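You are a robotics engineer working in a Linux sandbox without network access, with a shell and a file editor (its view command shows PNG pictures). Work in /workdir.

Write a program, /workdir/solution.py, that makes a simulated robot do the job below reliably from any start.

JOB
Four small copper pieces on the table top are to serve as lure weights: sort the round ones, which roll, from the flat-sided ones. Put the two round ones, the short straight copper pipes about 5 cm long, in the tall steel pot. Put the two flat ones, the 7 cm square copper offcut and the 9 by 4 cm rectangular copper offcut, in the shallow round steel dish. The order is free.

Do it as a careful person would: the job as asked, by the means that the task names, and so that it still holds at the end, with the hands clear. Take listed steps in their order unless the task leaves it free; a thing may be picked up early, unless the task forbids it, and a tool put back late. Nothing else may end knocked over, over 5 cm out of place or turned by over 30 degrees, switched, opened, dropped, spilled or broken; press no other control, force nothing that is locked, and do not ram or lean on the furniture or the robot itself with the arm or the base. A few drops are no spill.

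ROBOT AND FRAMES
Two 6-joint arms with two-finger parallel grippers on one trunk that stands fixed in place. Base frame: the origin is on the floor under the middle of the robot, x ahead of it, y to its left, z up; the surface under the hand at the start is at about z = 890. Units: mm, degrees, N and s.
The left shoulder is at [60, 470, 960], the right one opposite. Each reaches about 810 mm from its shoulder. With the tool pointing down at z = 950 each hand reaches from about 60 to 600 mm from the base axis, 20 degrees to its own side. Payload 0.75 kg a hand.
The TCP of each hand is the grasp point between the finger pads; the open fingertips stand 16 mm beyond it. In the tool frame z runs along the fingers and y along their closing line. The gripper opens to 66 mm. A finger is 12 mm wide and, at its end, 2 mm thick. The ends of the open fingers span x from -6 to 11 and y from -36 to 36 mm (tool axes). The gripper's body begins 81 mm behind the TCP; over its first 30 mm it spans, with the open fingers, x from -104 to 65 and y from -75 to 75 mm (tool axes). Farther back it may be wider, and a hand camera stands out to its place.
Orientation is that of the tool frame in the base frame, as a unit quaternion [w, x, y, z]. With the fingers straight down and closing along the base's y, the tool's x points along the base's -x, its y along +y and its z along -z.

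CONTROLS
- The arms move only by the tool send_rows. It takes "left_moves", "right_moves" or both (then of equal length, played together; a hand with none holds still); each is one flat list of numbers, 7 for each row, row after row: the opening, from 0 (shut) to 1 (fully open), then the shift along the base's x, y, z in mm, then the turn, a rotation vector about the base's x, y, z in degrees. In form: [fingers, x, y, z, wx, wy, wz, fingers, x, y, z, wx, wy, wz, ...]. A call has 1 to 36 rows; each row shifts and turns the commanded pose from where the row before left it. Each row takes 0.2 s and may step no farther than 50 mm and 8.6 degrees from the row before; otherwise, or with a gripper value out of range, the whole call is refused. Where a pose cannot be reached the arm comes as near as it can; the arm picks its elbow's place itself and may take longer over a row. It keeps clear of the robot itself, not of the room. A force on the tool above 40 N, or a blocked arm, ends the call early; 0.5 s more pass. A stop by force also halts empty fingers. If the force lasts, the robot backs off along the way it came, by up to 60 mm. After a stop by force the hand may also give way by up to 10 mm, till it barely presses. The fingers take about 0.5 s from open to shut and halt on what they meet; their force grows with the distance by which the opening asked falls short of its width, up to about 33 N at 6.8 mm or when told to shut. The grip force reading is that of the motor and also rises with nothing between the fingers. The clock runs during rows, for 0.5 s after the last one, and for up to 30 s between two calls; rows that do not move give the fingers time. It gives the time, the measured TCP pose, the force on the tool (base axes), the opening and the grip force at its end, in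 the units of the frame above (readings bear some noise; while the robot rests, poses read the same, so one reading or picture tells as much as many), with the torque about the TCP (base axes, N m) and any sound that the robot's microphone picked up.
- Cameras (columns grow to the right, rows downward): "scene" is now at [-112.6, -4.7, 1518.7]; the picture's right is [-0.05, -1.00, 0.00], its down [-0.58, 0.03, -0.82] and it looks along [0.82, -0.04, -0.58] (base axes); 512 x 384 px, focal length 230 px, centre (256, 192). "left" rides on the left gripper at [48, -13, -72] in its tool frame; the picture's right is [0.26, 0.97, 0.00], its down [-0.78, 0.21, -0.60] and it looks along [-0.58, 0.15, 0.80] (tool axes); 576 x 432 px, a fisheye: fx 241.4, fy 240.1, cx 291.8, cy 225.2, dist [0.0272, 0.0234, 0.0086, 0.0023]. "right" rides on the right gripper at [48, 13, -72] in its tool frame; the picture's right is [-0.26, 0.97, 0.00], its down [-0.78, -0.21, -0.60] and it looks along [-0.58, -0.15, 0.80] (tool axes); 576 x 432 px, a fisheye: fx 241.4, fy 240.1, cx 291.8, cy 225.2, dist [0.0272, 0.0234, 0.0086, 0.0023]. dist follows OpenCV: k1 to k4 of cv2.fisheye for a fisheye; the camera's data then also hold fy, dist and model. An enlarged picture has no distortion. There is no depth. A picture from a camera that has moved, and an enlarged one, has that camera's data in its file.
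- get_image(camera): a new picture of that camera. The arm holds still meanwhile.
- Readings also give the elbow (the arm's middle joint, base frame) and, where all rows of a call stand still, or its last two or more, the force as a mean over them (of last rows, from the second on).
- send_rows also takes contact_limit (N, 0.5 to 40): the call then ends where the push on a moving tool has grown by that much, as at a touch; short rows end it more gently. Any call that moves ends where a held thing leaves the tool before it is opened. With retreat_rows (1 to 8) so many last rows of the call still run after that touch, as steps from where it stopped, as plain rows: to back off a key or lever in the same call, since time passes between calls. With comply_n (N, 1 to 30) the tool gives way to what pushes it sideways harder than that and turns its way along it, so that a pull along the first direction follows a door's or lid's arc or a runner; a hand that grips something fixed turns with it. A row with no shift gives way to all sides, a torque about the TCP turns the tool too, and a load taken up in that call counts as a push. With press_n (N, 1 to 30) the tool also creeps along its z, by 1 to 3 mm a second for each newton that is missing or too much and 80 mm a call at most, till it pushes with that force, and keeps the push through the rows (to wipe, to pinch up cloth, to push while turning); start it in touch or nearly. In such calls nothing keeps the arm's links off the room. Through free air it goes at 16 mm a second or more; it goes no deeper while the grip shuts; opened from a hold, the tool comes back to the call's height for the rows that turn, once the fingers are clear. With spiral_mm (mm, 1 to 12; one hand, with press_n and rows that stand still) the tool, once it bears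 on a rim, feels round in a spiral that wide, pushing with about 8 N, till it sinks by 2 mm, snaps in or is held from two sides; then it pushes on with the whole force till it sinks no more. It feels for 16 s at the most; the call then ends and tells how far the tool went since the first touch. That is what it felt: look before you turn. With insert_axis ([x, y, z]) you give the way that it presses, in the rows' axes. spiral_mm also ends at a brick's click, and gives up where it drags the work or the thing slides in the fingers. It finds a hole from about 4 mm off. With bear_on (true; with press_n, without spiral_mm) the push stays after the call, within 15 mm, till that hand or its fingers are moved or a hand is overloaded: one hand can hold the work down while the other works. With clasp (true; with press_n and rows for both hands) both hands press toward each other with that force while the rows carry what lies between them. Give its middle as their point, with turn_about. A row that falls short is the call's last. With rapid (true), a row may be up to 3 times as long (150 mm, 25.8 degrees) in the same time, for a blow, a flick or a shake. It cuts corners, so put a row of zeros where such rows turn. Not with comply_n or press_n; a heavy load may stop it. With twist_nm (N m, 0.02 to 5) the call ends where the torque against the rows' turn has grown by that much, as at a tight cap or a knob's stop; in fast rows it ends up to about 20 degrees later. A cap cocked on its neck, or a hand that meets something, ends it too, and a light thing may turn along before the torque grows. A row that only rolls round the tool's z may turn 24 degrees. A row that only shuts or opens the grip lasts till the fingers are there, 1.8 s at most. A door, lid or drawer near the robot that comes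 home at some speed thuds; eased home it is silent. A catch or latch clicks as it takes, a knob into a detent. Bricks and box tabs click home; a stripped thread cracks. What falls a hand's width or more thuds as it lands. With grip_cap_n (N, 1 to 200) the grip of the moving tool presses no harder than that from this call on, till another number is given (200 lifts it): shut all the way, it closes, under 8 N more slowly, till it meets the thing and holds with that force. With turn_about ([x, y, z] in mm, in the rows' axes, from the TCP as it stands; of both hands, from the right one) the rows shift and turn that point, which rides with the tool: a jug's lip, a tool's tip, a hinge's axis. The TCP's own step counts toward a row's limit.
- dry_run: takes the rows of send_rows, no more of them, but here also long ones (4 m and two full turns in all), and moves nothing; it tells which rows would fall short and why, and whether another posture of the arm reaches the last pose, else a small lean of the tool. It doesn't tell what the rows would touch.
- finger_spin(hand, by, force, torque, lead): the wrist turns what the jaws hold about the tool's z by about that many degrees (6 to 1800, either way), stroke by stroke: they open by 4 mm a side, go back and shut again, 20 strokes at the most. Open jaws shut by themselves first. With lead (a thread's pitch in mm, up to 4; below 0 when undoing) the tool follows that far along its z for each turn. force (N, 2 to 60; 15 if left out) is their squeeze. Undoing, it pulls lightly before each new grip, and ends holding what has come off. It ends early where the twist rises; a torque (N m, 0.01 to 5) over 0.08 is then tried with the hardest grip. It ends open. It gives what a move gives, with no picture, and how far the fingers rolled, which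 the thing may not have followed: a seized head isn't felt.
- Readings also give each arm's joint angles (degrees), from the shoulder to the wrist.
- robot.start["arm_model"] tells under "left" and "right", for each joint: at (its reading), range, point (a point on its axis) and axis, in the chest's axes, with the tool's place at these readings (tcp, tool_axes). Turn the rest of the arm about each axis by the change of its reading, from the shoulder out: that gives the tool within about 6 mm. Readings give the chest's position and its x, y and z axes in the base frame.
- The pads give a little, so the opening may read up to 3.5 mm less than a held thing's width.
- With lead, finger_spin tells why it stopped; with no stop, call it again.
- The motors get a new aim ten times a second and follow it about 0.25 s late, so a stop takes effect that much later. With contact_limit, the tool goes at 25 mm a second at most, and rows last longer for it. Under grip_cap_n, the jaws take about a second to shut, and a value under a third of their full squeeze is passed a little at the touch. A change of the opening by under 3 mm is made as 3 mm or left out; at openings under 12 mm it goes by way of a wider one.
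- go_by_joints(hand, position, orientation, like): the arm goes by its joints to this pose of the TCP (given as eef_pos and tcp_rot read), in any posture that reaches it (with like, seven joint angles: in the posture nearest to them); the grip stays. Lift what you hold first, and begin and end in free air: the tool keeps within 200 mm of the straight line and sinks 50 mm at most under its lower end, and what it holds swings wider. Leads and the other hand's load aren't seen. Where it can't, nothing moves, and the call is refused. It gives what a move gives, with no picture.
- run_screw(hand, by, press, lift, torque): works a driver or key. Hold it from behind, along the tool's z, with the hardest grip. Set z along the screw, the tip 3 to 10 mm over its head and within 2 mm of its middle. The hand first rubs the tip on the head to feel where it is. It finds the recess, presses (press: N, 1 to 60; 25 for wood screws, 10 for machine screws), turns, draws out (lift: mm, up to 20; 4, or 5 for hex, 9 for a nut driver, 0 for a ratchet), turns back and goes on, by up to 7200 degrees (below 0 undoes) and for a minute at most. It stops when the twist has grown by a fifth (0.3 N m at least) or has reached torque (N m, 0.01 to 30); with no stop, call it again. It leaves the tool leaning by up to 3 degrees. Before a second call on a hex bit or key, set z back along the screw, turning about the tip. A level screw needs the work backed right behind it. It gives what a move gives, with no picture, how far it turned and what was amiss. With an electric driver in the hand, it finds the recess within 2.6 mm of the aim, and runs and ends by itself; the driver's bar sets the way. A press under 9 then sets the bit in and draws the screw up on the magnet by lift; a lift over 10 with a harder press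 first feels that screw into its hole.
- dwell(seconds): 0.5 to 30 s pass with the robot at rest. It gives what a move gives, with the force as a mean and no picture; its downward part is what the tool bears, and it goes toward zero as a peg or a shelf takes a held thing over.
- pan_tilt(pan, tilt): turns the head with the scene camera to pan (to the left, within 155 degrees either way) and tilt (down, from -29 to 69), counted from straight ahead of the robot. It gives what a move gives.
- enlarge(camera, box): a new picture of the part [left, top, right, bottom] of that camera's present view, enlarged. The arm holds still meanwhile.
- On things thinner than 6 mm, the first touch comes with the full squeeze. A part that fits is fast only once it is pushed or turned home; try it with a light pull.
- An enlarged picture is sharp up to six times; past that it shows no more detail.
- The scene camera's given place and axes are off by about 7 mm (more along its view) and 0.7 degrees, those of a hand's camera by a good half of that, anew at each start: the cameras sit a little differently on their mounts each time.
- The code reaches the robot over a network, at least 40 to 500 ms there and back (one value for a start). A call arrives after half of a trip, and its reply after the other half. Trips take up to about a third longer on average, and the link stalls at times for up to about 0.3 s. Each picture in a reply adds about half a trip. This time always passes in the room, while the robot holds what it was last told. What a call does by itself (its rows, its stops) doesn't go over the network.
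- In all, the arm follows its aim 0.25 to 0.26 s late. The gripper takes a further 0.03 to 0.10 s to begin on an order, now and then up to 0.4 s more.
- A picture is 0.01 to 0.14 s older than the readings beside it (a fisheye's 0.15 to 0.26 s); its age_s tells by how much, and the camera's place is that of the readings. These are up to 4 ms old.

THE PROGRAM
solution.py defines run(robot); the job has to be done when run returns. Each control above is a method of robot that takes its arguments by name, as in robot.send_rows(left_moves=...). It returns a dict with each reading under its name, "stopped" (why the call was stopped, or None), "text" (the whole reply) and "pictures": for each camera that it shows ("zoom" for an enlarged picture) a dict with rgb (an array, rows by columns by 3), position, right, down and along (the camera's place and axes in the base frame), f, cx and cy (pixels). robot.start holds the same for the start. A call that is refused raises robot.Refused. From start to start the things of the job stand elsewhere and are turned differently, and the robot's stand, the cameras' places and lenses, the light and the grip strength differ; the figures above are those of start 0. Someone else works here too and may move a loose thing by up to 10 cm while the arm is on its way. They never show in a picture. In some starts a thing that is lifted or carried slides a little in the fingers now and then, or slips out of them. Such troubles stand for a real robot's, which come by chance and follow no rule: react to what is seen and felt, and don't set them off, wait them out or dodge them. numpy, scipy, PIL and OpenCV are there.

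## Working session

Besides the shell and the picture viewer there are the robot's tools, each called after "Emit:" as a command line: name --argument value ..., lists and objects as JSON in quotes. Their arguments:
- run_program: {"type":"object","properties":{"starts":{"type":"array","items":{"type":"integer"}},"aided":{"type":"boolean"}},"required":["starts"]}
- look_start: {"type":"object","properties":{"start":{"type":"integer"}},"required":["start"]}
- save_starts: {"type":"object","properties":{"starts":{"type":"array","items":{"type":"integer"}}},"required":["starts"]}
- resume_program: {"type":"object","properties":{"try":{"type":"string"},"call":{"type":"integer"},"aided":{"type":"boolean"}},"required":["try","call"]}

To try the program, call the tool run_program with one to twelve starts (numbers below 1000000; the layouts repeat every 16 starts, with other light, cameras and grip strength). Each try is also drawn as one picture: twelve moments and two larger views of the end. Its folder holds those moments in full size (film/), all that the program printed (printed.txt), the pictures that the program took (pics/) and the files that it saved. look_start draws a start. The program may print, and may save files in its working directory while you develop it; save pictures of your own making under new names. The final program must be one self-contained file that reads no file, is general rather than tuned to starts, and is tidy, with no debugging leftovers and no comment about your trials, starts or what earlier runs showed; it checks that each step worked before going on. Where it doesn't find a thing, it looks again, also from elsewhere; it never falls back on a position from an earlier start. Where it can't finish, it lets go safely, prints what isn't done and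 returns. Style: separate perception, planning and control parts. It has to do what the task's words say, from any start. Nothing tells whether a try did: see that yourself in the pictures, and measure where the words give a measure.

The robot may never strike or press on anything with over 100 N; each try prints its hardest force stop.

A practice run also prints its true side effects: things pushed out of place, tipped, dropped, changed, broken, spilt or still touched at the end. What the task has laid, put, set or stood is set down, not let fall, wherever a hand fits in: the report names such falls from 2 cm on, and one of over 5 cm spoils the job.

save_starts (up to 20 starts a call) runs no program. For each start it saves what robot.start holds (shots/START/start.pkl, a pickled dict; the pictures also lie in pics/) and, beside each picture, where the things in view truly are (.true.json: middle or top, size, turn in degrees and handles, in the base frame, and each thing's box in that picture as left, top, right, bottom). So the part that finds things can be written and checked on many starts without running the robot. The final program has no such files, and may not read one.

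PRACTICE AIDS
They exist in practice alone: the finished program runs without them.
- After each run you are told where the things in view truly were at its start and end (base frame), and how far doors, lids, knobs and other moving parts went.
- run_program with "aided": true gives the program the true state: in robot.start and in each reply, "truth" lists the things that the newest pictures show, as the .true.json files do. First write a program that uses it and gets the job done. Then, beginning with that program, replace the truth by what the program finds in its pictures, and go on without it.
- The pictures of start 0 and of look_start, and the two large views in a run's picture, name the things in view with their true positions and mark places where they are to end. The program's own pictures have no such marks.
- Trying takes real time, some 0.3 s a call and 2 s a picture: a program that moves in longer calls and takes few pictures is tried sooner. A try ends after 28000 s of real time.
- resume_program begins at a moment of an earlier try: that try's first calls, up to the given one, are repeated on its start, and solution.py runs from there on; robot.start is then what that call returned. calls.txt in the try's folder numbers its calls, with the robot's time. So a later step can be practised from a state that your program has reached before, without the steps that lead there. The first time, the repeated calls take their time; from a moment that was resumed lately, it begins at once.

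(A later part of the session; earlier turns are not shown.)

```bash
cd /workdir && cat src/a_geometry.py src/b_outlines.py
```

```text
import copy
import itertools
from collections import Counter
from dataclasses import dataclass, field, replace

import cv2
import numpy as np
from scipy.optimize import least_squares
from scipy.spatial.distance import cdist
from scipy.spatial.transform import Rotation

# ----------------------------------------------------------------------------
# Sizes of the things and of the hand (mm, degrees)
# ----------------------------------------------------------------------------
TABLE_Z = 890.0
BRICK_SIZE = np.array([229.0, 114.0, 32.0])
BRICK_ROUNDING = 2.8
BRICK_Z = TABLE_Z + BRICK_SIZE[2]
PIPE_RADIUS, PIPE_LENGTH = 7.5, 45.5
SHEET_THICKNESS = 1.0
SHEET_CORNERS = {"square offcut": np.array([[35, 35, 0], [-5, 25, 0], [-35, -35, 0], [35, -35, 0]], float),
                 "rectangular offcut": np.array([[40.5, 15, 0], [-45, 20, 0], [-45, -20, 0], [45, -15, 0]])}


@dataclass(frozen=True)
class Vessel:
    name: str
    rim_radius: float
    wall_radius: float
    floor_radius: float
    rim_z: float
    floor_z: float


POT = Vessel("pot", 69.0, 65.0, 63.0, TABLE_Z + 115, TABLE_Z + 4)
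DISH = Vessel("dish", 75.0, 70.0, 63.0, TABLE_Z + 42, TABLE_Z + 14)

FULL_GAP = 66.0
TIP = np.array([4.0, 0.0, 16.0])  # middle between the fingertips, tool frame
TIP_HALF_WIDTH = 5.0
X, Y, Z = np.eye(3)


class Trouble(Exception):
    """A step could not be done or did not work."""


# ----------------------------------------------------------------------------
# Geometry
# ----------------------------------------------------------------------------
def unit(v):
    v = np.asarray(v, float)
    return v / np.linalg.norm(v, axis=-1, keepdims=True)


def level(v):
    return np.asarray(v, float) * [1, 1, 0]


def turn(vector):
    return Rotation.from_rotvec(np.asarray(vector, float), degrees=True).as_matrix()


def spin(angle):
    c, s = np.cos(np.radians(angle)), np.sin(np.radians(angle))
    return np.array([[c, -s, 0], [s, c, 0], [0, 0, 1]])


def pitch(angle):
    c, s = np.cos(np.radians(angle)), np.sin(np.radians(angle))
    return np.array([[c, 0, s], [0, 1, 0], [-s, 0, c]])


def turn_of(matrix):
    return Rotation.from_matrix(matrix).as_rotvec(degrees=True)


def heading(yaw):
    a = np.radians(yaw)
    return np.stack([np.cos(a), np.sin(a), np.zeros_like(a)], -1)


def yaw_of(v):
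    return np.degrees(np.arctan2(v[1], v[0]))


def wrap(angle, period=360.0):
    return (angle + period / 2) % period - period / 2


def tool_axes(pointing, closing):
    z = unit(pointing)
    y = unit(closing - z * (closing @ z))
    return np.column_stack([np.cross(y, z), y, z])


def leaning(direction, lean):
    """Downward direction that leans by some degrees toward a level direction."""
    a = np.radians(lean)
    return unit(level(direction)) * np.sin(a) - Z * np.cos(a)


def span(low, high, step):
    return np.linspace(low, high, int(round((high - low) / step)) + 1)


def lattice(*axes):
    return np.stack(np.meshgrid(*axes, indexing="ij"), -1).reshape(-1, len(axes))


def inset(corners, points):
    """How far points lie inside a level convex polygon that runs anticlockwise; below zero outside."""
    inward = np.cross(Z, unit(np.roll(corners, -1, 0) - corners))
    return np.min(np.sum((np.asarray(points)[..., None, :] - corners) * inward, -1), -1)


def chord(corners, point, way):
    """How far a level convex polygon reaches from a point in it, in a given direction."""
    outward = np.cross(unit(np.roll(corners, -1, 0) - corners), Z)
    facing = outward @ way > 1e-6
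    return np.min(np.sum((corners - point) * outward, -1)[facing] / (outward @ way)[facing])


@dataclass
class Pose:
    p: np.ndarray
    R: np.ndarray

    @staticmethod
    def placing(local, point, R):
        """The pose with axes R that has its point `local` at `point`."""
        return Pose(point - R @ local, R)

    def __matmul__(self, other):
        return Pose(self.at(other.p), self.R @ other.R)

    def at(self, local):
        return np.asarray(local) @ self.R.T + self.p

    def local(self, point):
        return (np.asarray(point) - self.p) @ self.R

    def inverse(self):
        return Pose(-self.p @ self.R, self.R.T)

    def shifted(self, shift):
        return Pose(self.p + shift, self.R)

    def twisted(self, twist, pivot=None):
        """Shifted by twist[:3] and turned by twist[3:] about the pivot."""
        pivot = self.p if pivot is None else pivot
        R = turn(twist[3:])
        return Pose(pivot + R @ (self.p - pivot) + twist[:3], R @ self.R)

    def twist_to(self, other):
        return np.r_[other.p - self.p, turn_of(other.R @ self.R.T)]

    def toward(self, other, share):
        return self.twisted(share * self.twist_to(other))


class View:
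    """A picture with the camera that took it."""

    def __init__(self, picture):
        axes = np.column_stack([picture["right"], picture["down"], picture["along"]])
        self.pose = Pose(np.array(picture["position"], float), Rotation.from_matrix(axes).as_matrix())
        self.focal = np.array([picture["f"], picture.get("fy", picture["f"])])
        self.centre = np.array([picture["cx"], picture["cy"]])
        self.fisheye = picture.get("dist")
        self.rgb = np.asarray(picture["rgb"], np.float32)
        self.size = np.array(self.rgb.shape[1::-1])
        self.blind = np.zeros(self.rgb.shape[:2], np.float32)

    def placed(self, pose):
        view = copy.copy(self)
        view.pose = pose
        return view

    def project(self, points):
        c = self.pose.local(points)
        if self.fisheye is None:
            return c[..., :2] / np.maximum(c[..., 2:], 1e-6) * self.focal + self.centre - 0.5
        r = np.hypot(c[..., 0], c[..., 1]) + 1e-9
        angle = np.arctan2(r, c[..., 2])
        bent = angle * np.polyval([*self.fisheye[::-1], 1], angle ** 2)
        return c[..., :2] * (bent / r)[..., None] * self.focal + self.centre

    def normals(self, points, tangents, outward):
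        """Pixels of points on an outline, and its normals there toward the side of `outward`."""
        uv = self.project(points)
        along = self.project(points + 0.1 * tangents) - uv
        normal = unit(along[..., ::-1] * [1, -1] + 1e-12)
        side = np.sum((self.project(points + 0.1 * outward) - uv) * normal, -1, keepdims=True)
        return uv, normal * np.where(side < 0, -1, 1)

    def along_rays(self, points, height):
        """Where the lines of sight to some points cross a level plane."""
        eye = self.pose.p
        return eye + (points - eye) * (eye[2] - height) / (eye[2] - points[..., 2:])

    def hide(self, points):
        """Marks the part of the picture that a convex body with these points covers."""
        points = points[unit(self.pose.local(points))[:, 2] > 0.2]
        if len(points) > 2:
            cv2.fillConvexPoly(self.blind, cv2.convexHull(np.round(self.project(points)).astype(np.int32)), 1.0)

    def shows(self, uv, margin=3):
        return np.all((uv > margin) & (uv < self.size - 1 - margin), -1) & (sample(self.blind, uv) < 0.5)


def sample(image, uv):
    """Values of an image at pixel positions of any array shape."""
    flat = np.asarray(uv, np.float32).reshape(-1, 2)
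    padded = np.pad(flat, ((0, -len(flat) % 1024), (0, 0))).reshape(-1, 1024, 2)
    values = cv2.remap(image, padded, None, cv2.INTER_LINEAR, borderMode=cv2.BORDER_REPLICATE)
    return values.reshape(-1, *image.shape[2:])[:len(flat)].reshape(uv.shape[:-1] + image.shape[2:])


def blur(image, sigma):
    return cv2.GaussianBlur(image, (0, 0), sigma)


# ----------------------------------------------------------------------------
# Perception: finding things of known shape by their outlines
# ----------------------------------------------------------------------------
# A shape is a function of the eye's place in the thing's own frame. It gives the outline that is
# seen from there: an array of points, their tangents and their outward directions.
def straight_edge(middle, tangent, outward, length, step=2.0):
    points = middle + span(-length / 2 + step, length / 2 - step, step)[:, None] * tangent
    return np.array([points, np.broadcast_to(tangent, points.shape), np.broadcast_to(outward, points.shape)])


def round_edge(centre, first, second, radius, angles):
    c, s, _ = heading(angles).T[..., None]
    outward = c * first + s * second
    return np.array([centre + radius * outward, c * second - s * first, outward])


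def sides(size):
    """Outward direction, tangent, distance from the middle and length of a rectangle's sides."""
    return [(sign * out, tangent, depth / 2, length) for sign in (1, -1)
            for out, tangent, depth, length in ((X, Y, size[0], size[1]), (Y, X, size[1], size[0]))]


def sheet_shape(corners):
    edges = [straight_edge((a + b) / 2, unit(b - a), np.cross(unit(b - a), Z), np.linalg.norm(b - a))
             for a, b in zip(corners, np.roll(corners, -1, 0))]
    return lambda eye: np.hstack(edges)


def brick_shape(eye):
    edges = []
    for out, tangent, distance, length in sides(BRICK_SIZE):
        depth = BRICK_SIZE[2] - BRICK_ROUNDING if eye @ out > distance else BRICK_ROUNDING
        core = out * (distance - BRICK_ROUNDING) - Z * depth
        grazed = unit(np.cross(tangent, eye - core))
        edges.append(straight_edge(core + grazed * np.copysign(BRICK_ROUNDING, grazed @ out), tangent, out,
                                   length - 6, 3.0))
    return np.hstack(edges)


def pipe_shape(eye):
    facing = unit(eye * [0, 1, 1])
    across = np.cross(facing, X)
    near = X * np.copysign(PIPE_LENGTH / 2, eye[0])
    return np.hstack([straight_edge(across * PIPE_RADIUS, X, across, PIPE_LENGTH),
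                      straight_edge(-across * PIPE_RADIUS, X, -across, PIPE_LENGTH),
                      with_outward(round_edge(near, facing, across, PIPE_RADIUS, span(-80, 80, 16)), -near),
                      with_outward(round_edge(near, facing, across, PIPE_RADIUS, span(100, 260, 16)), near),
                      with_outward(round_edge(-near, facing, across, PIPE_RADIUS, span(-80, 80, 16)), -near)])


def with_outward(edge, outward):
    edge[2] = unit(outward)
    return edge


def vessel_shape(vessel):
    def shape(eye):
        across = unit(np.cross(Z, eye))
        height = vessel.rim_z - TABLE_Z
        walls = [straight_edge(out * vessel.wall_radius - Z * height / 2, Z, out, height - 24, 4.0)
                 for out in (across, -across) if np.linalg.norm(level(eye)) > 4 * vessel.rim_radius]
        return np.hstack([round_edge(np.zeros(3), X, Y, vessel.rim_radius, span(0, 357, 3)), *walls])
    return shape


def outline_of(shape, pose, view):
    points, tangents, outward = shape(pose.local(view.pose.p))
    return pose.at(points), tangents @ pose.R.T, outward @ pose.R.T


def tones(rgb):
    """Lightness, redness and yellowness, on a scale that a change of light only shifts."""
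    return np.log(rgb + 12) @ np.array([[0.3, 2.5, 0.5], [0.5, -2.5, 0.5], [0.2, 0, -1]], np.float32)


def edge_directions(image, faint):
    """Two channels, the cosine and sine of twice the direction across each edge; zero where there is none."""
    gx, gy = (cv2.Sobel(image, cv2.CV_32F, *order, scale=1 / 8) for order in ((1, 0), (0, 1)))
    xx, yy, xy = (gx * gx).sum(-1), (gy * gy).sum(-1), (gx * gy).sum(-1)
    return np.stack([xx - yy, 2 * xy], -1) / (xx + yy + faint ** 2)[..., None]


def doubled(normals):
    return np.stack([normals[..., 0] ** 2 - normals[..., 1] ** 2, 2 * normals[..., 0] * normals[..., 1]], -1)


def search_level(view, shape, centre, half, step, yaws, count, body=None, colour=None):
    """The likeliest poses of a shape that lies level at the height of `centre`, within `half` of it.

    With `body`, points on the thing, it counts too how much their tones have its `colour`.
    """
    rows, columns = (np.arange(-h, h, step) for h in half[::-1])
    grid = centre + np.stack(np.broadcast_arrays(columns, rows[:, None], 0), -1)
    uv = view.project(grid)
    pixels = np.linalg.norm(view.project(centre + Y * step) - view.project(centre))
    flat = sample(blur(tones(view.rgb), max(0.4 * pixels, 0.5)), uv)
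    layers = [*np.moveaxis(edge_directions(flat, 0.05), -1, 0)] + ([] if body is None else [colour(flat)])
    layers = [blur((layer * view.shows(uv)).astype(np.float32), 0.6) for layer in layers]
    eye = view.pose.p - centre

    def flattened(points):
        return (eye + (points - eye) * eye[2] / (eye[2] - points[:, 2:]))[:, :2] / step

    def mean_over(layer, cells, weights):
        reach = int(np.abs(cells).max()) + 2
        kernel = np.zeros((2 * reach + 1, 2 * reach + 1), np.float32)
        np.add.at(kernel, tuple(np.round(cells + reach).astype(int).T[::-1]), weights / len(cells))
        return cv2.filter2D(layer, -1, kernel, borderType=cv2.BORDER_CONSTANT)

    best, best_yaw = np.full(grid.shape[:2], -1.0), np.zeros(grid.shape[:2])
    for yaw in yaws:
        points, tangents, _ = shape(eye @ spin(yaw)) @ spin(yaw).T
        cells = flattened(points)
        across = doubled(unit((flattened(points + tangents) - cells)[:, ::-1] * [1, -1] + 1e-9))
        score = mean_over(layers[0], cells, across[:, 0]) + mean_over(layers[1], cells, across[:, 1])
        if body is not None:
            score += 0.5 * mean_over(layers[2], flattened(body @ spin(yaw).T), 1.0)
        best, best_yaw = np.maximum(best, score), np.where(score > best, yaw, best_yaw)
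    poses = []
    for _ in range(count):
        cell = np.unravel_index(best.argmax(), best.shape)
        poses.append(Pose(grid[cell], spin(best_yaw[cell])))
        best[np.linalg.norm(grid - grid[cell], axis=-1) < 8 * step] = -1
    return poses


def softened(errors, scale):
    """Errors whose squares add up to a cost that outliers hardly change."""
    return scale * np.sign(errors) * np.sqrt(np.log1p((errors / scale) ** 2))


def nudged(pose, change):
    return Pose(pose.p + [change[0], change[1], 0], spin(change[2]) @ pose.R)


class Edges:
    """The edges in one picture, to which outlines are fitted."""

    def __init__(self, view):
        self.view = view
        self.tones = blur(tones(view.rgb), 0.8)
        self.directions = edge_directions(self.tones, 0.025).astype(np.float32)

    def tones_at(self, points):
        return sample(self.tones, self.view.project(points))

    def nearest(self, uv, normal, reach, inner_tone=None):
        """The strongest edge within reach along each normal, and a weight for it."""
        offsets = span(-reach, reach, 0.25)[:, None, None]
        trials = uv + offsets * normal
        step = np.linalg.norm(sample(self.tones, trials + normal) - sample(self.tones, trials - normal), axis=-1)
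        weight = np.clip(np.sum(sample(self.directions, trials) * doubled(normal), -1), 0, 1)
        if inner_tone is not None:
            unlike = (sample(self.tones, trials - 3 * normal) - inner_tone) / [0.6, 0.4, 0.4]
            weight = weight * np.exp(-np.sum(unlike ** 2, -1))
        strength = np.sqrt(step) * weight * (1 - 0.3 * (offsets[..., 0] / reach) ** 2)
        best = strength.argmax(0), np.arange(len(uv))
        return trials[best], weight[best] * self.view.shows(uv)

    def fit(self, shape, pose, reaches, inner_tone=None, changed=nudged):
        """Moves a pose onto the edges by three numbers that `changed` applies to it."""
        for reach in reaches:
            outline = outline_of(shape, pose, self.view)
            uv, normal = self.view.normals(*outline)
            found, weight = self.nearest(uv, normal, reach, inner_tone)
            points = pose.local(outline[0])

            def misfit(change):
                errors = np.sum((self.view.project(changed(pose, change).at(points)) - found) * normal, -1)
                return np.r_[softened(errors, reach / 4) * weight, change / 10]

            pose = changed(pose, least_squares(misfit, np.zeros(3), max_nfev=8).x)
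        return pose

    def support(self, shape, pose):
        """How well edges run along the outline, from -1 to 1; up to half of it may be out of sight."""
        uv, normal = self.view.normals(*outline_of(shape, pose, self.view))
        shown = self.view.shows(uv)
        return np.sum(sample(self.directions, uv)[shown] * doubled(normal[shown])) / max(shown.sum(), len(uv) / 2)
```

```bash
cd /workdir && cat src/c_things.py src/d_handeye.py src/da_lookout.py
```

```text
# ----------------------------------------------------------------------------
# Perception: the brick, the pot, the dish and the copper pieces
# ----------------------------------------------------------------------------
def ramp(value, low, high):
    return np.clip((value - low) / (high - low), 0, 1)


class PipeKind:
    """A pipe's frame lies at its middle, with x along it."""

    name, thickness = "pipe", 2 * PIPE_RADIUS
    rise = PIPE_RADIUS + SHEET_THICKNESS  # it may lie on a sheet
    step, yaws, least_support, least_score = 0.8, span(0, 176, 4), 0.58, 1.07
    shape = staticmethod(pipe_shape)
    corners = np.array([[1, 1, 0], [-1, 1, 0], [-1, -1, 0], [1, -1, 0]]) * [PIPE_LENGTH / 2, PIPE_RADIUS, 0]
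    body = lattice(span(-18, 18, 3), span(-6, 6, 2), [0])
    hull = np.vstack([round_edge(X * x, Y, Z, PIPE_RADIUS, span(0, 315, 45))[0]
                      for x in np.linspace(-PIPE_LENGTH / 2, PIPE_LENGTH / 2, 5)])

    @staticmethod
    def colour(tone):
        """How much a tone, counted from the brick's, looks like pipe and not like its redder mirror image."""
        coppery = np.maximum(ramp(tone[..., 1], 0, 0.15), 0.7 * ramp(tone[..., 0], 0, 0.2))
        return coppery - ramp(tone[..., 1], 0.6, 1.1) * (0.5 + 1.5 * ramp(-tone[..., 0], 0.6, 1.1))


class SheetKind:
    """A sheet's frame lies on its top face, at its centre of weight."""

    thickness = rise = SHEET_THICKNESS
    step, yaws, least_support, least_score = 1.5, span(0, 356, 4), 0.55, 1.03

    def __init__(self, name, corners):
        moments = cv2.moments(corners[:, :2].astype(np.float32))
        self.name = name
        self.corners = corners - np.array([moments["m10"], moments["m01"], 0]) / moments["m00"]
        self.shape = sheet_shape(self.corners)
        self.hull = np.vstack([self.corners, self.shape(None)[0]])
        grid = lattice(span(-54, 54, 3), span(-54, 54, 3), [0])
        self.body = grid[inset(self.corners, grid) > 2]

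    @staticmethod
    def colour(tone):
        """How much a tone, counted from the brick's, looks like copper sheet."""
        return ramp(tone[..., 1], 0, 0.3)


PIPE = PipeKind()
SHEETS = [SheetKind(name, face) for name, corners in SHEET_CORNERS.items()
          for face in (corners, corners[::-1] * [1, -1, 1])]  # either side up


@dataclass(eq=False)
class Piece:
    """A copper piece; its pose is in the base frame, or in the tool frame while it is held."""

    kind: object
    pose: Pose

    @property
    def hull(self):
        return self.pose.at(self.kind.hull)

    @property
    def corners(self):
        return self.pose.at(self.kind.corners)


@dataclass
class Scene:
    brick: Pose  # middle of the top; x along the brick, y away from the robot
    vessels: dict  # middle of each rim
    copper_in_dish: float  # square millimetres
    pipes: list = field(default_factory=list)
    sheets: list = field(default_factory=list)

    @property
    def pieces(self):
        return self.pipes + self.sheets

    def missing(self, wanted):
        return wanted - Counter(piece.kind.name for piece in self.pieces)

    def ground(self, points):
        """The height of what a piece would lie on at each point."""
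        height = np.where(self.within_brick(points) > -5, BRICK_Z, TABLE_Z)
        for vessel, rim in self.vessels.items():
            height = np.where(np.linalg.norm(level(points - rim), axis=-1) < vessel.rim_radius, vessel.floor_z, height)
        return height

    def covered(self, points):
        """Which points of the brick's top lie under or close by a piece."""
        covered = np.zeros(points.shape[:-1], bool)
        for sheet in self.sheets:
            covered |= inset(sheet.corners, points) > -3
        for pipe in self.pipes:
            covered |= np.linalg.norm(points - pipe.pose.p, axis=-1) < 25
        return covered

    def within_brick(self, points):
        """How far points lie inside the brick's outline."""
        return np.min(BRICK_SIZE[:2] / 2 - np.abs(self.brick.local(points)[..., :2]), -1)


def brick_tone(edges, brick):
    """The colour of the brick's clean top, which the colour of copper is judged against."""
    top = edges.tones_at(brick_grid(brick, 4.0, -5)).reshape(-1, 3)
    return np.median(top[top[:, 0] > np.median(top[:, 0])], 0)


def level_camera(view, brick):
    """The head camera's error, as a pose in its own frame, that shows in the brick's known size and height."""
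    edges, changes = Edges(view), np.zeros(9)
    tone = brick_tone(edges, brick) - [0.2, 0, 0]
    outline = brick_shape(brick.local(view.pose.p))
    doubt = np.array([8, 8, 12, 1, 1, 1, 100, 100, 100])

    def changed(v):
        return Pose(v[:3], turn(v[3:6])), nudged(brick, v[6:])

    for reach in (18, 8, 3, 2):
        error, pose = changed(changes)
        uv, normal = view.placed(view.pose @ error).normals(*outline_of(lambda _: outline, pose, view))
        found, weight = edges.nearest(uv, normal, reach, tone)

        def misfit(v):
            error, pose = changed(v)
            errors = np.sum((view.placed(view.pose @ error).project(pose.at(outline[0])) - found) * normal, -1)
            return np.r_[softened(errors, reach / 3) * weight, v / doubt * reach / 2]

        changes = least_squares(misfit, changes).x
    return changed(changes)


def find_brick(view, centre, half):
    edges = Edges(view)
    guesses = search_level(view, brick_shape, centre + Z * (BRICK_Z - centre[2]), half, 3.0, span(-180, -5, 5), 4)
    brick = max((edges.fit(brick_shape, guess, (2, 1.5)) for guess in guesses),
                key=lambda pose: edges.support(brick_shape, pose))
    return brick if edges.support(brick_shape, brick) > 0.7 else None


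def find_vessel(view, vessel, centre, half, taken=()):
    """The middle of a vessel's rim; rims that the picture shows at the `taken` points are passed over."""
    edges, shape = Edges(view), vessel_shape(vessel)
    rims = [edges.fit(shape, guess, (2, 1.5))
            for guess in search_level(view, shape, centre + Z * (vessel.rim_z - centre[2]), half, 2.5, [0], 5)]
    rims = [rim for rim in rims if edges.support(shape, rim) > 0.55
            and all(unit(rim.p - view.pose.p) @ unit(point - view.pose.p) < np.cos(0.06) for point in taken)]
    return max(rims, key=lambda rim: edges.support(shape, rim)).p if rims else None


def fit_rim(view, vessel, rim):
    """The middle of a rim that a nearby camera shows about where it is expected, or None."""
    edges, shape = Edges(view), vessel_shape(vessel)
    fits = [edges.fit(shape, guess, (6, 3, 2), changed=Pose.shifted)
            for guess in [Pose(rim, np.eye(3)), *search_level(view, shape, rim, (130, 130), 2.5, [0], 3)]]
    best = max(fits, key=lambda pose: edges.support(shape, pose))
    return best.p if edges.support(shape, best) > 0.5 and np.linalg.norm(best.p - rim) < 12 else None


def find_pieces(edges, kind, tone, centre, half, most=1, leniency=0.0):
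    """Scores and pieces of a kind that lie on the level surface through `centre`, the best first."""
    def colour(seen):
        return kind.colour(seen - tone)

    found = []
    for guess in search_level(edges.view, kind.shape, centre + Z * kind.rise, half, kind.step, kind.yaws,
                              2 + 3 * most, kind.body, colour):
        pose = edges.fit(kind.shape, guess, (3 * kind.step, 2))
        support = edges.support(kind.shape, pose)
        score = support + 0.5 * colour(edges.tones_at(pose.at(kind.body))).mean()
        if support > kind.least_support - leniency and score > kind.least_score - 2 * leniency:
            found.append((score, Piece(kind, pose)))
    return distinct(found)[:most]


def distinct(found):
    """Drops each find that lies where a better one does."""
    kept = []
    for score, piece in sorted(found, key=lambda find: -find[0]):
        body = level(piece.pose.at(piece.kind.body))
        if all(np.mean(cdist(body, level(other.pose.at(other.kind.body))).min(1) < 3) < 0.3 for _, other in kept):
            kept.append((score, piece))
    return kept


def disc(radius):
    points = lattice(span(-radius, radius, 1), span(-radius, radius, 1), [0])
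    return points[np.linalg.norm(points, axis=1) < radius]


def copper_area(view, vessel, rim):
    """Square millimetres of a vessel's floor that are much redder than its steel."""
    redness = Edges(view).tones_at(level(rim) + Z * vessel.floor_z + disc(vessel.floor_radius - 5))[:, 1]
    return np.sum(redness > np.percentile(redness, 10) + 0.5)


def count_pipes(view, rim):
    """How many pipes' worth of copper a view through the pot's opening shows on its floor."""
    floor = level(rim) + Z * (POT.floor_z + PIPE_RADIUS) + disc(POT.floor_radius - 2)
    in_opening = np.linalg.norm(view.along_rays(floor, rim[2]) - rim, axis=1) < POT.rim_radius - 6
    warmth = Edges(view).tones_at(floor)[in_opening & view.shows(view.project(floor))] @ [0, 0.4, 1]
    area = np.sum(warmth > np.median(warmth) + 0.25) if len(warmth) else 0
    return int(area / (2 * PIPE_RADIUS * PIPE_LENGTH) + 0.6)
# ----------------------------------------------------------------------------
# Perception: where a hand camera and its fingers truly are
# ----------------------------------------------------------------------------
def finger_outline(gap):
    """Points, tangents and outward directions of the finger edges that a hand camera sees."""
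    points, tangents, outward = [], [], []
    for side in (1, -1):
        back = np.array([TIP[0] + TIP_HALF_WIDTH, side * (gap / 2 + 2.2), TIP[2]])
        inner = np.array([TIP[0] - TIP_HALF_WIDTH, side * gap / 2, TIP[2]])
        for start, tangent, lengths, out in (
                (back, [0.21, side * 0.41, -1], span(2, 40, 3), [1, side, 0]),
                (inner, [-0.35, side * 0.10, -1], span(2, 44, 3), [-1, -side, 0]),
                (inner, X, span(1.5, 8.5, 1), [0, -side, 1])):
            points += [start + length * np.array(tangent) for length in lengths]
            tangents += [tangent] * len(lengths)
            outward += [out] * len(lengths)
    return np.array(points), np.array(tangents, float), np.array(outward, float)


def locate_mount(views, mount, gap):
    """The camera's pose in the tool frame, from the open fingers in some of its pictures."""
    points, tangents, outward = finger_outline(gap)
    greys = [blur(np.log(view.rgb.mean(-1) + 10), 0.8) for view in views]
    camera = views[0].placed(mount)
    _, normal = camera.normals(points, tangents, outward)

    def contrast(uv, reach):
        steps = [sample(g, uv + reach * normal) - sample(g, uv - reach * normal) for g in greys]
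        return np.mean(np.clip(steps, -0.2, 0.5), 0)

    shifts = lattice(*[span(-15, 15, 1.25)] * 3)
    twist = np.r_[shifts[contrast(camera.project(points - shifts[:, None]), 2.5).mean(-1).argmax()], 0, 0, 0]

    def pixels(twist):
        return camera.placed(mount.twisted(twist)).project(points)

    for reach in (4, 3):
        trials = pixels(twist) + span(-reach, reach, 0.25)[:, None, None] * normal
        strength = contrast(trials, 1.0)
        found = trials[strength.argmax(0), np.arange(len(points))]
        weight = np.clip(strength.max(0) / 0.3, 0, 1)
        twist = least_squares(lambda t: np.r_[softened(np.sum((pixels(t) - found) * normal, -1), 1) * weight, 2 * t[3:]],
                              twist).x
    agreeing = (np.linalg.norm(pixels(twist) - found, axis=1) < 2) & (weight > 0.3)
    return mount.twisted(twist) if min(half.mean() for half in np.split(agreeing, 2)) > 0.45 else None


def brick_grid(brick, step, margin):
    half = BRICK_SIZE[:2] / 2 + margin
    u, v = np.meshgrid(np.arange(-half[0], half[0], step), np.arange(-half[1], half[1], step))
    return brick.at(np.stack([u, v, 0 * u], -1))


def texture(view, grid, fine, coarse):
    """The grain of the brick as seen on a grid, free of light and contrast."""
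    green = np.log(sample(view.rgb[..., 1].copy(), view.project(grid)) + 10)
    grain = blur(green, fine) - blur(green, coarse)
    return grain / np.sqrt(blur(grain ** 2, 1.5 * coarse) + 0.008 ** 2)


def peak(scores):
    """Sub-pixel place and height of the best score, or None if it lies on the border."""
    i, j = np.unravel_index(scores.argmax(), scores.shape)
    if not (0 < i < scores.shape[0] - 1 and 0 < j < scores.shape[1] - 1):
        return None
    offset = [0.5 * (a - c) / (a - 2 * b + c - 1e-9) for a, b, c in (scores[i - 1:i + 2, j], scores[i, j - 1:j + 2])]
    return np.add((i, j), offset), scores[i, j]


def align_roughly(view, reference, brick):
    """The camera pose that lays the whole brick over its picture from the head."""
    step, margin, search = 2.0, 10, 70
    wanted = texture(reference, brick_grid(brick, step, margin), 1, 6)
    grid = brick_grid(brick, step, margin + search)
    best = (-1, view.pose)
    for spin, rise in itertools.product(span(-9, 9, 3), (-12, 0, 12)):
        pose = view.pose.twisted(np.r_[0, 0, rise, 0, 0, spin], brick.p)
        found = peak(cv2.matchTemplate(texture(view.placed(pose), grid, 1, 6), wanted, cv2.TM_CCOEFF_NORMED))
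        if found and found[1] > best[0]:
            row, column = found[0] * step - search
            best = (found[1], pose.shifted(-brick.R @ [column, row, 0]))
    return best[1]


def match_patches(view, reference, brick, covered, step, half, search):
    """Points of the brick's bare top, the pixels that show them, and how well they match."""
    grid = brick_grid(brick, step, search * step)
    scale = (1.0, 4.0) if step < 1 else (0.9, 3.5)
    wanted, seen = texture(reference, grid, *scale), texture(view, grid, *scale)
    hidden, inside = covered(grid), view.shows(view.project(grid))
    edge = search + half + 2
    matches = []
    for i in np.linspace(edge, grid.shape[0] - edge - 1, 9).astype(int):
        for j in np.linspace(edge, grid.shape[1] - edge - 1, 19).astype(int):
            patch = np.s_[i - half:i + half + 1, j - half:j + half + 1]
            if hidden[patch].mean() > (0.1 if step < 1 else 0.5) or not inside[patch].all():
                continue
            window = seen[i - half - search:i + half + search + 1, j - half - search:j + half + search + 1]
            found = peak(cv2.matchTemplate(window, wanted[patch], cv2.TM_CCOEFF_NORMED))
            if found and found[1] > 0.3:
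                row, column = (found[0] - search) * step
                matches.append([*grid[i, j], *view.project(grid[i, j] + brick.R @ [column, row, 0]), found[1]])
    matches = np.reshape(matches, (-1, 6))
    return matches[:, :3], matches[:, 3:5], matches[:, 5]


def locate_camera(view, reference, brick, covered, rough):
    """A hand camera's true pose and the information matrix of its twist, from the brick's grain."""
    pose = align_roughly(view, reference, brick) if rough else view.pose
    for step, half, search, slack in ((1.0, 18, 16, 3.0), (1.0, 14, 7, 1.5), (0.5, 20, 5, 0.7)):
        points, uv, weight = match_patches(view.placed(pose), reference, brick, covered, step, half, search)
        if len(points) < 10:
            return None

        def misfit(twist):
            error = view.placed(pose.twisted(twist)).project(points) - uv
            return np.r_[(error * weight[:, None]).ravel(), twist[:3] / 20, twist[3:] / 5]

        fit = least_squares(misfit, np.zeros(6), loss="cauchy", f_scale=4 * slack)
        fit = least_squares(misfit, fit.x, loss="cauchy", f_scale=slack)
        pose = pose.twisted(fit.x)
    agreeing = np.linalg.norm(view.placed(pose).project(points) - uv, axis=1) < 1.0
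    if agreeing.sum() < max(10, 0.5 * len(points)):
        return None
    return pose, fit.jac.T @ fit.jac


# ----------------------------------------------------------------------------
# Perception: surveys with the head camera
# ----------------------------------------------------------------------------
WORK_CENTRE, WORK_HALF = np.array([480.0, 0.0, TABLE_Z]), (380, 520)
HEAD_POSES = ((0, 48), (20, 42), (-20, 42), (0, 58))  # pan, tilt


class Lookout:
    """Keeps the scene up to date."""

    def __init__(self, link):
        self.link = link
        self.error = None  # of the head camera, in its own frame
        self.head = self.wide = self.first_wide = None
        self.reference = None  # the picture of the brick that hand cameras are located against
        self.scene = None

    def corrected(self, view):
        return view if self.error is None else view.placed(view.pose @ self.error)

    def overview(self, head):
        if head != self.head:
            self.link.call("pan_tilt", pan=head[0], tilt=head[1])
            self.head = head
        self.wide = self.link.picture("scene")
        return self.corrected(self.wide)

    def close_up(self, point, half):
        wide = self.corrected(self.wide)
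        reach = wide.size * np.clip(half * wide.focal[0] / wide.pose.local(point)[2] / wide.size[0], 1 / 12, 1 / 2)
        centre = np.clip(wide.project(point), reach, wide.size - reach)
        return self.corrected(self.link.enlarged("scene", [*(centre - reach), *(centre + reach)]))

    def locate_brick(self):
        brick = find_brick(self.corrected(self.wide), WORK_CENTRE, WORK_HALF)
        if brick is None:
            return None
        view = self.close_up(brick.p, 155)
        if self.error is None:
            self.error, brick = level_camera(view, brick)
            view = self.corrected(view)
        edges = Edges(view)
        self.reference = view
        return edges.fit(brick_shape, brick, (8, 3, 2), brick_tone(edges, brick) - [0.2, 0, 0])

    def locate_vessel(self, vessel, taken=()):
        """The middle of a vessel's rim and a close-up of it, or None for both."""
        rim = find_vessel(self.corrected(self.wide), vessel, WORK_CENTRE, WORK_HALF, taken)
        if rim is None:
            return None, None
        view = self.close_up(rim - Z * (vessel.rim_z - TABLE_Z) / 3, 130)
        return Edges(view).fit(vessel_shape(vessel), Pose(rim, np.eye(3)), (10, 6, 3, 2)).p, view

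    def survey(self):
        """Finds the brick and the vessels, turning the head if need be."""
        for head in HEAD_POSES:
            self.overview(head)
            brick = self.locate_brick()
            pot, _ = self.locate_vessel(POT)
            dish, view = self.locate_vessel(DISH, [] if pot is None else [pot])
            if all(thing is not None for thing in (brick, pot, dish)):
                self.first_wide = self.first_wide or self.wide
                self.scene = Scene(brick, {POT: pot, DISH: dish}, copper_area(view, DISH, dish))
                return self.scene
        raise Trouble("the brick, the pot and the dish are not all to be seen")

    def find_on_brick(self, wanted):
        self.add_pieces(self.reference, self.scene.brick.p, wanted)

    def find_strays(self, wanted):
        """Looks for the pieces that are still missing wherever something coppery has turned up."""
        for place in self.reddened_places():
            if self.scene.missing(wanted):
                self.add_pieces(self.close_up(place, 150), place, wanted)

    def reddened_places(self):
        """The places off the brick that have grown most like copper since the first survey."""
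        scene = self.scene
        grid = WORK_CENTRE + lattice(*(span(-half, half, 5) for half in WORK_HALF), [0])
        grid[:, 2] = scene.ground(grid)
        before, now = (Edges(self.corrected(view)).tones_at(grid) for view in (self.first_wide, self.wide))
        behind_brick = scene.within_brick(self.corrected(self.wide).along_rays(grid, BRICK_Z)) > -5
        gain = np.where(behind_brick, 0, (now - before) @ [0.3, 1, 0])
        places = []
        while gain.max() > 0.25 and len(places) < 5:
            places.append(grid[gain.argmax()])
            gain[np.linalg.norm(grid - places[-1], axis=1) < 70] = 0
        return places

    def add_pieces(self, view, centre, wanted):
        """Adds to the scene the missing pieces that a picture shows on the level surface around a point."""
        scene, edges, tone = self.scene, Edges(view), brick_tone(Edges(self.reference), self.scene.brick)
        half = np.abs(scene.brick.R[:2, :2]) @ BRICK_SIZE[:2] / 2 + 52 if scene.within_brick(centre) > 0 else (100, 100)
        for kinds, pieces in (([PIPE], scene.pipes), (SHEETS, scene.sheets)):
            found = [find for kind in kinds if scene.missing(wanted)[kind.name]
                     for find in find_pieces(edges, kind, tone, centre, half, 2)]
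            for score, piece in distinct([(np.inf, known) for known in pieces] + found)[len(pieces):]:
                ground = scene.ground(piece.pose.p)
                log("  find", piece.kind.name, piece.kind in SHEETS[1::2], "%.2f" % score, piece.pose.p, "%.0f" % yaw_of(piece.pose.R[:, 0]), ground)
                delivered = ground == (POT if piece.kind is PIPE else DISH).floor_z
                if scene.missing(wanted)[piece.kind.name] and abs(ground - centre[2]) < 2 and not delivered:
                    pieces.append(piece)
```

```bash
cd /workdir && cat src/e_kinematics.py src/f_planning.py
```

```text
# ----------------------------------------------------------------------------
# Planning: the arm's kinematics, with the errors that the hand camera has shown
# ----------------------------------------------------------------------------
class Kinematics:
    """Joints: waist, shoulder, elbow, forearm roll, wrist bend, tool roll; both arms counted alike."""

    MOVING = [0, 1, 3, 4, 5, 6]
    LEAST_ELBOW_BEND, LEAST_WRIST_BEND, JOINT_MARGIN = 17.0, 15.0, 5.0
    # joint offsets, sag of the joints, shift and tilt of the stand, shift and turn of the tool
    PRIOR = np.r_[1, 1, 1, 2.5, 2.5, 3, [0.7] * 5, 12, 12, 4, 0.6, 0.6, 0.6, [1.0] * 3, [0.5] * 3]

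    def __init__(self, start, side):
        model = start["arm_model"][side]
        points = np.array(model["point"])
        mirror = np.sign(model["axis"][0][2])
        self.signs = np.array([mirror, 1, 1, mirror, 1, mirror])
        self.shoulder = points[1] + start["chest position"]
        upper = points[3] - points[1]
        self.upper, self.fore = np.linalg.norm(upper), np.linalg.norm(points[5] - points[3])
        self.hand = np.linalg.norm(model["tcp"] - points[5])
        outward = unit(level(points[5] - points[1]))
        self.crook = np.degrees(np.arctan2(upper @ outward, upper[2])) - model["at"][1]
        self.limits = np.array(model["range"])[self.MOVING] + [self.JOINT_MARGIN, -self.JOINT_MARGIN]
        self.limits[2, 0] = self.crook + self.LEAST_ELBOW_BEND
        self.limits[4, 0] = self.LEAST_WRIST_BEND
        self.errors = np.zeros(len(self.PRIOR))
        self.doubt = np.diag(self.PRIOR ** 2)
        self.last_seen = None

    def joints(self, reading):
        return np.array(reading)[self.MOVING] * self.signs

    def chain(self, q):
        """The tool's pose by the motors, a point on each joint's axis, and these axes."""
        waist = spin(q[0])
        elbow = self.shoulder + waist @ pitch(q[1] + self.crook)[:, 2] * self.upper
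        fore = waist @ pitch(q[1] + q[2])
        wrist = elbow + fore[:, 2] * self.fore
        rolled = fore @ spin(q[3])
        R = rolled @ pitch(q[4]) @ spin(q[5])
        points = np.array([self.shoulder, self.shoulder, elbow, wrist, wrist, wrist])
        axes = np.array([Z, waist[:, 1], waist[:, 1], fore[:, 2], rolled[:, 1], R[:, 2]])
        return Pose(wrist + R[:, 2] * self.hand, R), points, axes

    def motor_pose(self, q):
        return self.chain(q)[0]

    def motor_joints(self, pose):
        """Joint angles for a pose by the motors; the elbow is straight where it is out of reach."""
        arm = pose.p - pose.R[:, 2] * self.hand - self.shoulder
        cosine = (arm @ arm - self.upper ** 2 - self.fore ** 2) / (2 * self.upper * self.fore)
        bend = np.arccos(np.clip(cosine, -1, 1))
        shoulder = np.arctan2(np.hypot(arm[0], arm[1]), arm[2]) - np.arctan2(
            self.fore * np.sin(bend), self.upper + self.fore * np.cos(bend))
        q = [yaw_of(arm), np.degrees(shoulder) - self.crook, np.degrees(bend) + self.crook]
        W = (spin(q[0]) @ pitch(q[1] + q[2])).T @ pose.R
        wrist = [np.arctan2(W[1, 2], W[0, 2]), np.arccos(np.clip(W[2, 2], -1, 1)), np.arctan2(W[2, 1], -W[2, 0])]
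        return np.r_[q, np.degrees(wrist)]

    def loads(self, q):
        """The torque of the arm's weight on each joint, as a share of its greatest."""
        pose, points, axes = self.chain(q)
        masses = (((points[1] + points[2]) / 2, 0.8, 1), ((points[2] + points[3]) / 2, 0.8, 2),
                  (pose.at([-8, 0, -110]), 0.9, 5))
        torque = np.zeros(6)
        for centre, mass, last in masses:
            torque[:last + 1] += mass * np.sum(np.cross(centre - points, -Z) * axes, -1)[:last + 1]
        return torque / [1, 1000, 500, 80, 80, 80]

    def error_effects(self, q):
        """The twist of the tool for a unit of each error."""
        pose, points, axes = self.chain(q)

        def hinges(hinge_axes, hinge_points):
            return np.hstack([np.radians(np.cross(hinge_axes, pose.p - hinge_points)), hinge_axes])

        def slides(slide_axes):
            return np.hstack([slide_axes, np.zeros((3, 3))])

        joints = hinges(axes, points)
        return np.vstack([joints, (joints * self.loads(q)[:, None])[1:], slides(np.eye(3)),
                          hinges(np.eye(3), np.array([400, 0, BRICK_Z])),
                          slides(pose.R.T), hinges(pose.R.T, pose.at(TIP))]).T

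    def true_pose(self, q):
        return self.motor_pose(q).twisted(self.error_effects(q) @ self.errors)

    def solve(self, pose):
        """Joint angles that truly give this pose."""
        q = self.motor_joints(pose)
        for _ in range(4):
            twist = self.error_effects(q) @ self.errors
            q = self.motor_joints(Pose(pose.p - twist[:3], turn(-twist[3:]) @ pose.R))
        return q

    def elbow_bend(self, q):
        return q[2] - self.crook

    def slack(self, q):
        """Degrees to the nearest joint limit; below zero the angles cannot be used."""
        return min((q - self.limits[:, 0]).min(), (self.limits[:, 1] - q).min())

    def learn(self, q, seen, noise):
        """Takes in a true tool pose seen at these angles; False if it is past belief."""
        doubt = self.doubt.copy()
        if self.last_seen is not None:
            moved = min(np.abs(q - self.last_seen).max() / 30, 1)
            doubt[:6, :6] += np.diag([0.05, 0.08, 0.08, 0.15, 0.15, 0.15]) ** 2 * (0.1 + moved)
        effects = self.error_effects(q)
        surprise = self.motor_pose(q).twist_to(seen) - effects @ self.errors
        spread = effects @ doubt @ effects.T + noise + np.diag([0.3] * 3 + [0.1] * 3) ** 2
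        if surprise @ np.linalg.solve(spread, surprise) > 150:
            return False
        gain = doubt @ effects.T @ np.linalg.inv(spread)
        self.errors = self.errors + gain @ surprise
        self.doubt = doubt - gain @ effects @ doubt
        self.last_seen = q
        return True


# ----------------------------------------------------------------------------
# Planning: room for the hand
# ----------------------------------------------------------------------------
OTHER_THINGS_HEIGHT = 65.0  # kept free over parts of the table that are not looked at

EASY_ELBOW_BEND = 38.0  # with a straighter elbow the joints' friction reads as a large force on the tool


def box_points(*limits, step=12.0):
    axes = [np.linspace(low, high, int((high - low) / step) + 2) for low, high in limits]
    points = lattice(*axes)
    return points[np.any((points == points.min(0)) | (points == points.max(0)), -1)]


def finger_points(gap, side):
    depth = span(0, 92, 4)[:, None]
    front = np.interp(depth, [0, 54, 66, 74, 77], [9, 20, 27, 27, 17])
    back = np.interp(depth, [0, 68, 74, 77], [-1, -30, -30, -24])
    x = back + (front - back) * span(0, 1, 0.25)
    faces = (gap / 2 + 0.1 * depth, gap / 2 + np.interp(depth, [0, 61, 92], [2.2, 27, 28]))
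    return np.vstack([np.stack(np.broadcast_arrays(x, side * y, TIP[2] - depth), -1).reshape(-1, 3) for y in faces])


HAND_BODY = np.vstack([box_points((-30, 18), (-75, 75), (-105, -76)), box_points((15, 65), (-26, 26), (-92, -68)),
                       box_points((-104, -58), (-25, 25), (-135, -98)),
                       box_points((-40, 40), (-40, 40), (-230, -105), step=30)])


def segment_distance(points, a, b):
    share = np.clip((points - a) @ (b - a) / ((b - a) @ (b - a)), 0, 1)
    return np.linalg.norm(points - a - share[..., None] * (b - a), axis=-1)


def free_space(scene, points, ignored=None):
    """The distance from each point to the nearest thing."""
    known = scene.within_brick(points) > -200
    beyond = np.abs(scene.brick.local(points) + Z * BRICK_SIZE[2] / 2) - BRICK_SIZE / 2
    distances = [np.linalg.norm(np.maximum(beyond, 0), axis=-1) + np.minimum(beyond.max(-1), 0)]
    for vessel, rim in scene.vessels.items():
        section = np.stack([np.linalg.norm(level(points - rim), axis=-1), points[..., 2]], -1)
        foot, top = [vessel.floor_radius + 3, vessel.floor_z], [vessel.rim_radius - 2, vessel.rim_z - 2]
        distances.append(segment_distance(section, np.array(foot), np.array(top)) - (7 if vessel is POT else 3))
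        within = section[..., 0] < vessel.rim_radius
        distances.append(np.where(within, points[..., 2] - vessel.floor_z, np.inf))
        known |= within
    for piece in scene.pieces:
        known |= np.linalg.norm(level(points - piece.pose.p), axis=-1) < 80
        if piece is ignored:
            continue
        if piece.kind is PIPE:
            ends = piece.pose.at([X * PIPE_LENGTH / 2, -X * PIPE_LENGTH / 2])
            distances.append(segment_distance(points, *ends) - PIPE_RADIUS)
        else:
            distances.append(np.hypot(np.minimum(inset(piece.corners, points), 0), points[..., 2] - piece.pose.p[2]))
    return np.min([points[..., 2] - TABLE_Z - np.where(known, 0, OTHER_THINGS_HEIGHT), *distances], 0)


def tip_of(gap, finger):
    """The tip of one finger (+1 or -1) in the tool frame."""
    return TIP + Y * finger * gap / 2


@dataclass
class Move:
    """Poses that the tool runs through, with the gap of the fingers at each."""

    poses: list
    gaps: list
    cost: float


class Planner:
    """Chooses moves that one arm can make in a scene."""

    def __init__(self, kin, scene):
        self.kin, self.scene = kin, scene

    def outward(self, point):
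        return unit(level(point - self.kin.shoulder))

    def clearance(self, pose, gap, load=None, ignored=None):
        """Room beyond the margins, which grow from the fingertips to the wrist."""
        points = np.vstack([finger_points(gap, 1), finger_points(gap, -1), HAND_BODY])
        margins = np.interp(TIP[2] - points[:, 2], [0, 35, 90], [1, 3, 8])
        if load is not None:
            points, margins = np.vstack([points, load.hull]), np.r_[margins, np.full(len(load.hull), -0.5)]
        return np.min(free_space(self.scene, pose.at(points), ignored) - margins)

    def strain(self, poses):
        """Grows as the arm nears its limits or twists its wrist; infinite out of reach."""
        joints = [self.kin.solve(pose) for pose in poses]
        slack = min(self.kin.slack(q) for q in joints)
        if slack < 0 or np.abs(np.diff(joints, axis=0)).max(initial=0) > 90:
            return np.inf
        stretch = max(0, EASY_ELBOW_BEND - min(self.kin.elbow_bend(q) for q in joints))
        return max(0, 10 - slack) + 0.7 * stretch + max(q[5] ** 2 + q[3] ** 2 for q in joints) / 80 ** 2

    def best(self, moves, load=None, ignored=None):
        """The cheapest of some moves that the arm can reach and has room for, or None."""
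        chosen = None
        for move in sorted(moves, key=lambda move: move.cost):
            if chosen and move.cost >= chosen.cost:
                break
            cost = move.cost + self.strain(move.poses)
            if cost < (chosen.cost if chosen else np.inf) and self.has_room(move, load, ignored):
                chosen = replace(move, cost=cost)
        return chosen

    def has_room(self, move, load, ignored):
        stations = list(zip(move.poses, move.gaps))
        return all(self.clearance(a.toward(b, share), gap + share * (next_gap - gap), load, ignored) >= 0
                   for (a, gap), (b, next_gap) in zip(stations, stations[1:] or stations)
                   for share in (1, 0.75, 0.5, 0.25, 0))

    def route(self, start, goal, gap, load=None):
        """Joint angles to swing through in turn, rising over whatever is in the way."""
        end = self.kin.solve(goal)
        ends = [self.kin.true_pose(start), goal]
        least = min(12, *(self.clearance(pose, gap, load) for pose in ends)) - 2
        for rise in (0, 30, 60, 90, 130, 180):
            top = min(pose.p[2] for pose in ends) + rise
            corners = [start, *(self.raised(pose, top) for pose in ends if top > pose.p[2] + 10), end]
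            if all(self.clearance(self.kin.true_pose(a + share * (b - a)), gap, load) >= least
                   for a, b in zip(corners, corners[1:]) for share in np.linspace(0, 1, int(np.abs(b - a).max() / 2) + 3)):
                return corners[1:]
        raise Trouble("there is no free way for the hand")

    def raised(self, pose, height):
        """Joint angles for a pose above a given one, drawn in toward the shoulder so as not to stretch the arm."""
        bend = self.kin.elbow_bend(self.kin.solve(pose))
        for drawn in span(0, 200, 5):
            q = self.kin.solve(pose.shifted(Z * (height - pose.p[2]) - drawn * self.outward(pose.p)))
            if self.kin.elbow_bend(q) > min(EASY_ELBOW_BEND, bend):
                break
        return q

    def viewpoint(self, target, height, lean=15.0, azimuth=0.0):
        """A pose above a point from which the hand camera sees it."""
        way = spin(azimuth) @ self.outward(target)
        moves = [Move([Pose(target + Z * (height + rise) - way * back, tool_axes(leaning(way, lean + more), np.cross(Z, way)))],
                      [FULL_GAP], (back + rise + more) / 5)
                 for back, rise, more in lattice(span(20, 140, 20), (0, 30), (0, 15))]
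        move = self.best([move for move in moves if self.clearance(move.poses[0], FULL_GAP) > 25])
        return move and move.poses[0]


# ----------------------------------------------------------------------------
# Planning: the pipes
# ----------------------------------------------------------------------------
PIPE_GAP, PIPE_RELEASE_GAP = 36.0, 26.0
POT_MARGIN = 20.0  # between the hand and the middle of the pot's wall


def pipe_grasps(pipe, gap):
    """Moves onto a lying pipe, with the tool upright or leaning along the pipe."""
    along, across = pipe.pose.R[:, 0], pipe.pose.R[:, 1]
    for lean, flip in lattice(span(-50, 50, 10), (1, -1)):
        R = tool_axes(leaning(along, lean), flip * across)
        depth = PIPE_RADIUS - 1.6 - TIP_HALF_WIDTH * abs(np.sin(np.radians(lean)))
        grasp = Pose.placing(TIP, pipe.pose.p + R[:, 2] * depth / np.cos(np.radians(lean)), R)
        yield Move([grasp.shifted(-R[:, 2] * 45), grasp], [gap, gap], abs(lean) / 4)


def plan_pipe_grasp(planner, pipe):
    return next(filter(None, (planner.best(pipe_grasps(pipe, gap), ignored=pipe) for gap in (PIPE_GAP, 26.0))), None)


def plan_pot_entry(planner, load):
    """The move that takes a held pipe deepest into the pot; its cost is about the fall that is left."""
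    rim = planner.scene.vessels[POT]
    way = planner.outward(rim)
    points = np.vstack([finger_points(PIPE_RELEASE_GAP, 1), finger_points(PIPE_RELEASE_GAP, -1), HAND_BODY, load.hull])
    moves = []
    for lean, flip, ahead in lattice(span(0, 70, 5), (1, -1), span(-30, 30, 5)):
        R = tool_axes(leaning(way, lean), flip * np.cross(Z, way))
        about_pipe = (points - load.pose.p) @ R.T + way * ahead
        off_wall = np.abs(np.linalg.norm(level(about_pipe), axis=1) - POT.rim_radius + 2)
        over_rim = np.sqrt(np.maximum(POT_MARGIN ** 2 - off_wall ** 2, 0))
        floor = np.where(over_rim > 0, POT.rim_z + over_rim, POT.floor_z + 18)
        height = np.max(floor - about_pipe[:, 2])
        release = Pose.placing(load.pose.p, level(rim + way * ahead) + Z * height, R)
        rise = max(POT.rim_z + 20 - (height + about_pipe[:, 2].min()), 5)
        if np.linalg.norm(level(release.at(load.hull) - rim), axis=1).max() < POT.floor_radius - 10:
            moves += [Move([release.shifted(Z * rise - way * back), release], [PIPE_RELEASE_GAP] * 2,
                           height - POT.floor_z - PIPE_RADIUS + back / 10) for back in (0, 15)]
    return planner.best(moves, load)


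def plan_pot_view(planner, mount):
    """A move to where the hand camera sees most of the pot's floor, past the shut fingers."""
    rim = planner.scene.vessels[POT]
    fingers = unit(mount.local(np.vstack([finger_points(0, 1), finger_points(0, -1)])))
    way, moves = planner.outward(rim), []
    for lean, roll, back, rise in lattice(span(0, 80, 10), span(-140, 140, 20), span(0, 90, 15), (100, 130, 160)):
        R = tool_axes(leaning(way, lean), np.cross(Z, way)) @ spin(roll)
        pose = Pose.placing(mount.p, rim - way * back + Z * rise, R)
        floor = unit((pose @ mount).local(level(rim) + Z * POT.floor_z))
        if abs(floor[0]) < 0.7 and abs(floor[1]) < 0.55 and np.max(fingers @ floor) < np.cos(np.radians(14)):
            moves.append(Move([pose], [0.0], 50 * back / rise + rise / 20))
    return planner.best(move for move in moves
                        if planner.strain(move.poses) < np.inf and planner.clearance(move.poses[0], 0) > 25)


def resting_places(scene):
    """Pipes as they could lie on the brick: flat, clear of the others and well away from its edges."""
    for u, v, yaw in lattice(span(-80, 80, 16), span(-24, 24, 12), span(0, 165, 15)):
        pose = Pose(scene.brick.at([u, v, PIPE_RADIUS]), spin(yaw))
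        line = pose.at(span(-20, 20, 10)[:, None] * X)
        insets = [inset(sheet.corners, line) for sheet in scene.sheets]
        if (all(depth.max() < -5 or depth.min() > 0 for depth in insets) and scene.within_brick(line).min() > 18
                and all(np.linalg.norm(other.pose.p - pose.p) > 60 for other in scene.pipes)):
            yield Piece(PIPE, pose.shifted(Z * SHEET_THICKNESS * any(depth.min() > 0 for depth in insets)))


def pipe_settings(place, load):
    """Moves that lay a held pipe down at a place."""
    for flip in (0, 180):
        tool = Pose(place.pose.p + Z * 0.5, place.pose.R @ spin(flip)) @ load.pose.inverse()
        yield Move([tool.shifted(-tool.R[:, 2] * 35), tool], [PIPE_RELEASE_GAP] * 2, 0)


def plan_pipe_rest(planner, load, taker=None):
    """A move that lays a held pipe on the brick, well placed for the arm of `taker` if one is to take over."""
    scene, moves = planner.scene, []
    for place in resting_places(scene):
        cost = max(0, 45 - scene.within_brick(place.pose.p)) / 3
        if taker:
            aslant = abs(place.pose.R[:, 1] @ taker.outward(place.pose.p))
            cost += 10 * aslant + max(0, np.linalg.norm(place.pose.p - taker.kin.shoulder) - 540) / 8
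        moves += [replace(move, cost=cost) for move in pipe_settings(place, load)]
    return planner.best(moves, load)


def held(piece, tool):
    return Piece(piece.kind, tool.inverse() @ piece.pose)


def choose_picker(planners, pipe):
    """The side that is to pick a pipe up, if may be one that also reaches the pot; None if neither can."""
    costs = {}
    for side, planner in planners.items():
        grasp = plan_pipe_grasp(planner, pipe)
        if grasp:
            entry = plan_pot_entry(planner, held(pipe, grasp.poses[-1]))
            costs[side] = grasp.cost + (entry.cost if entry else 1000)
    return min(costs, key=costs.get, default=None)
```

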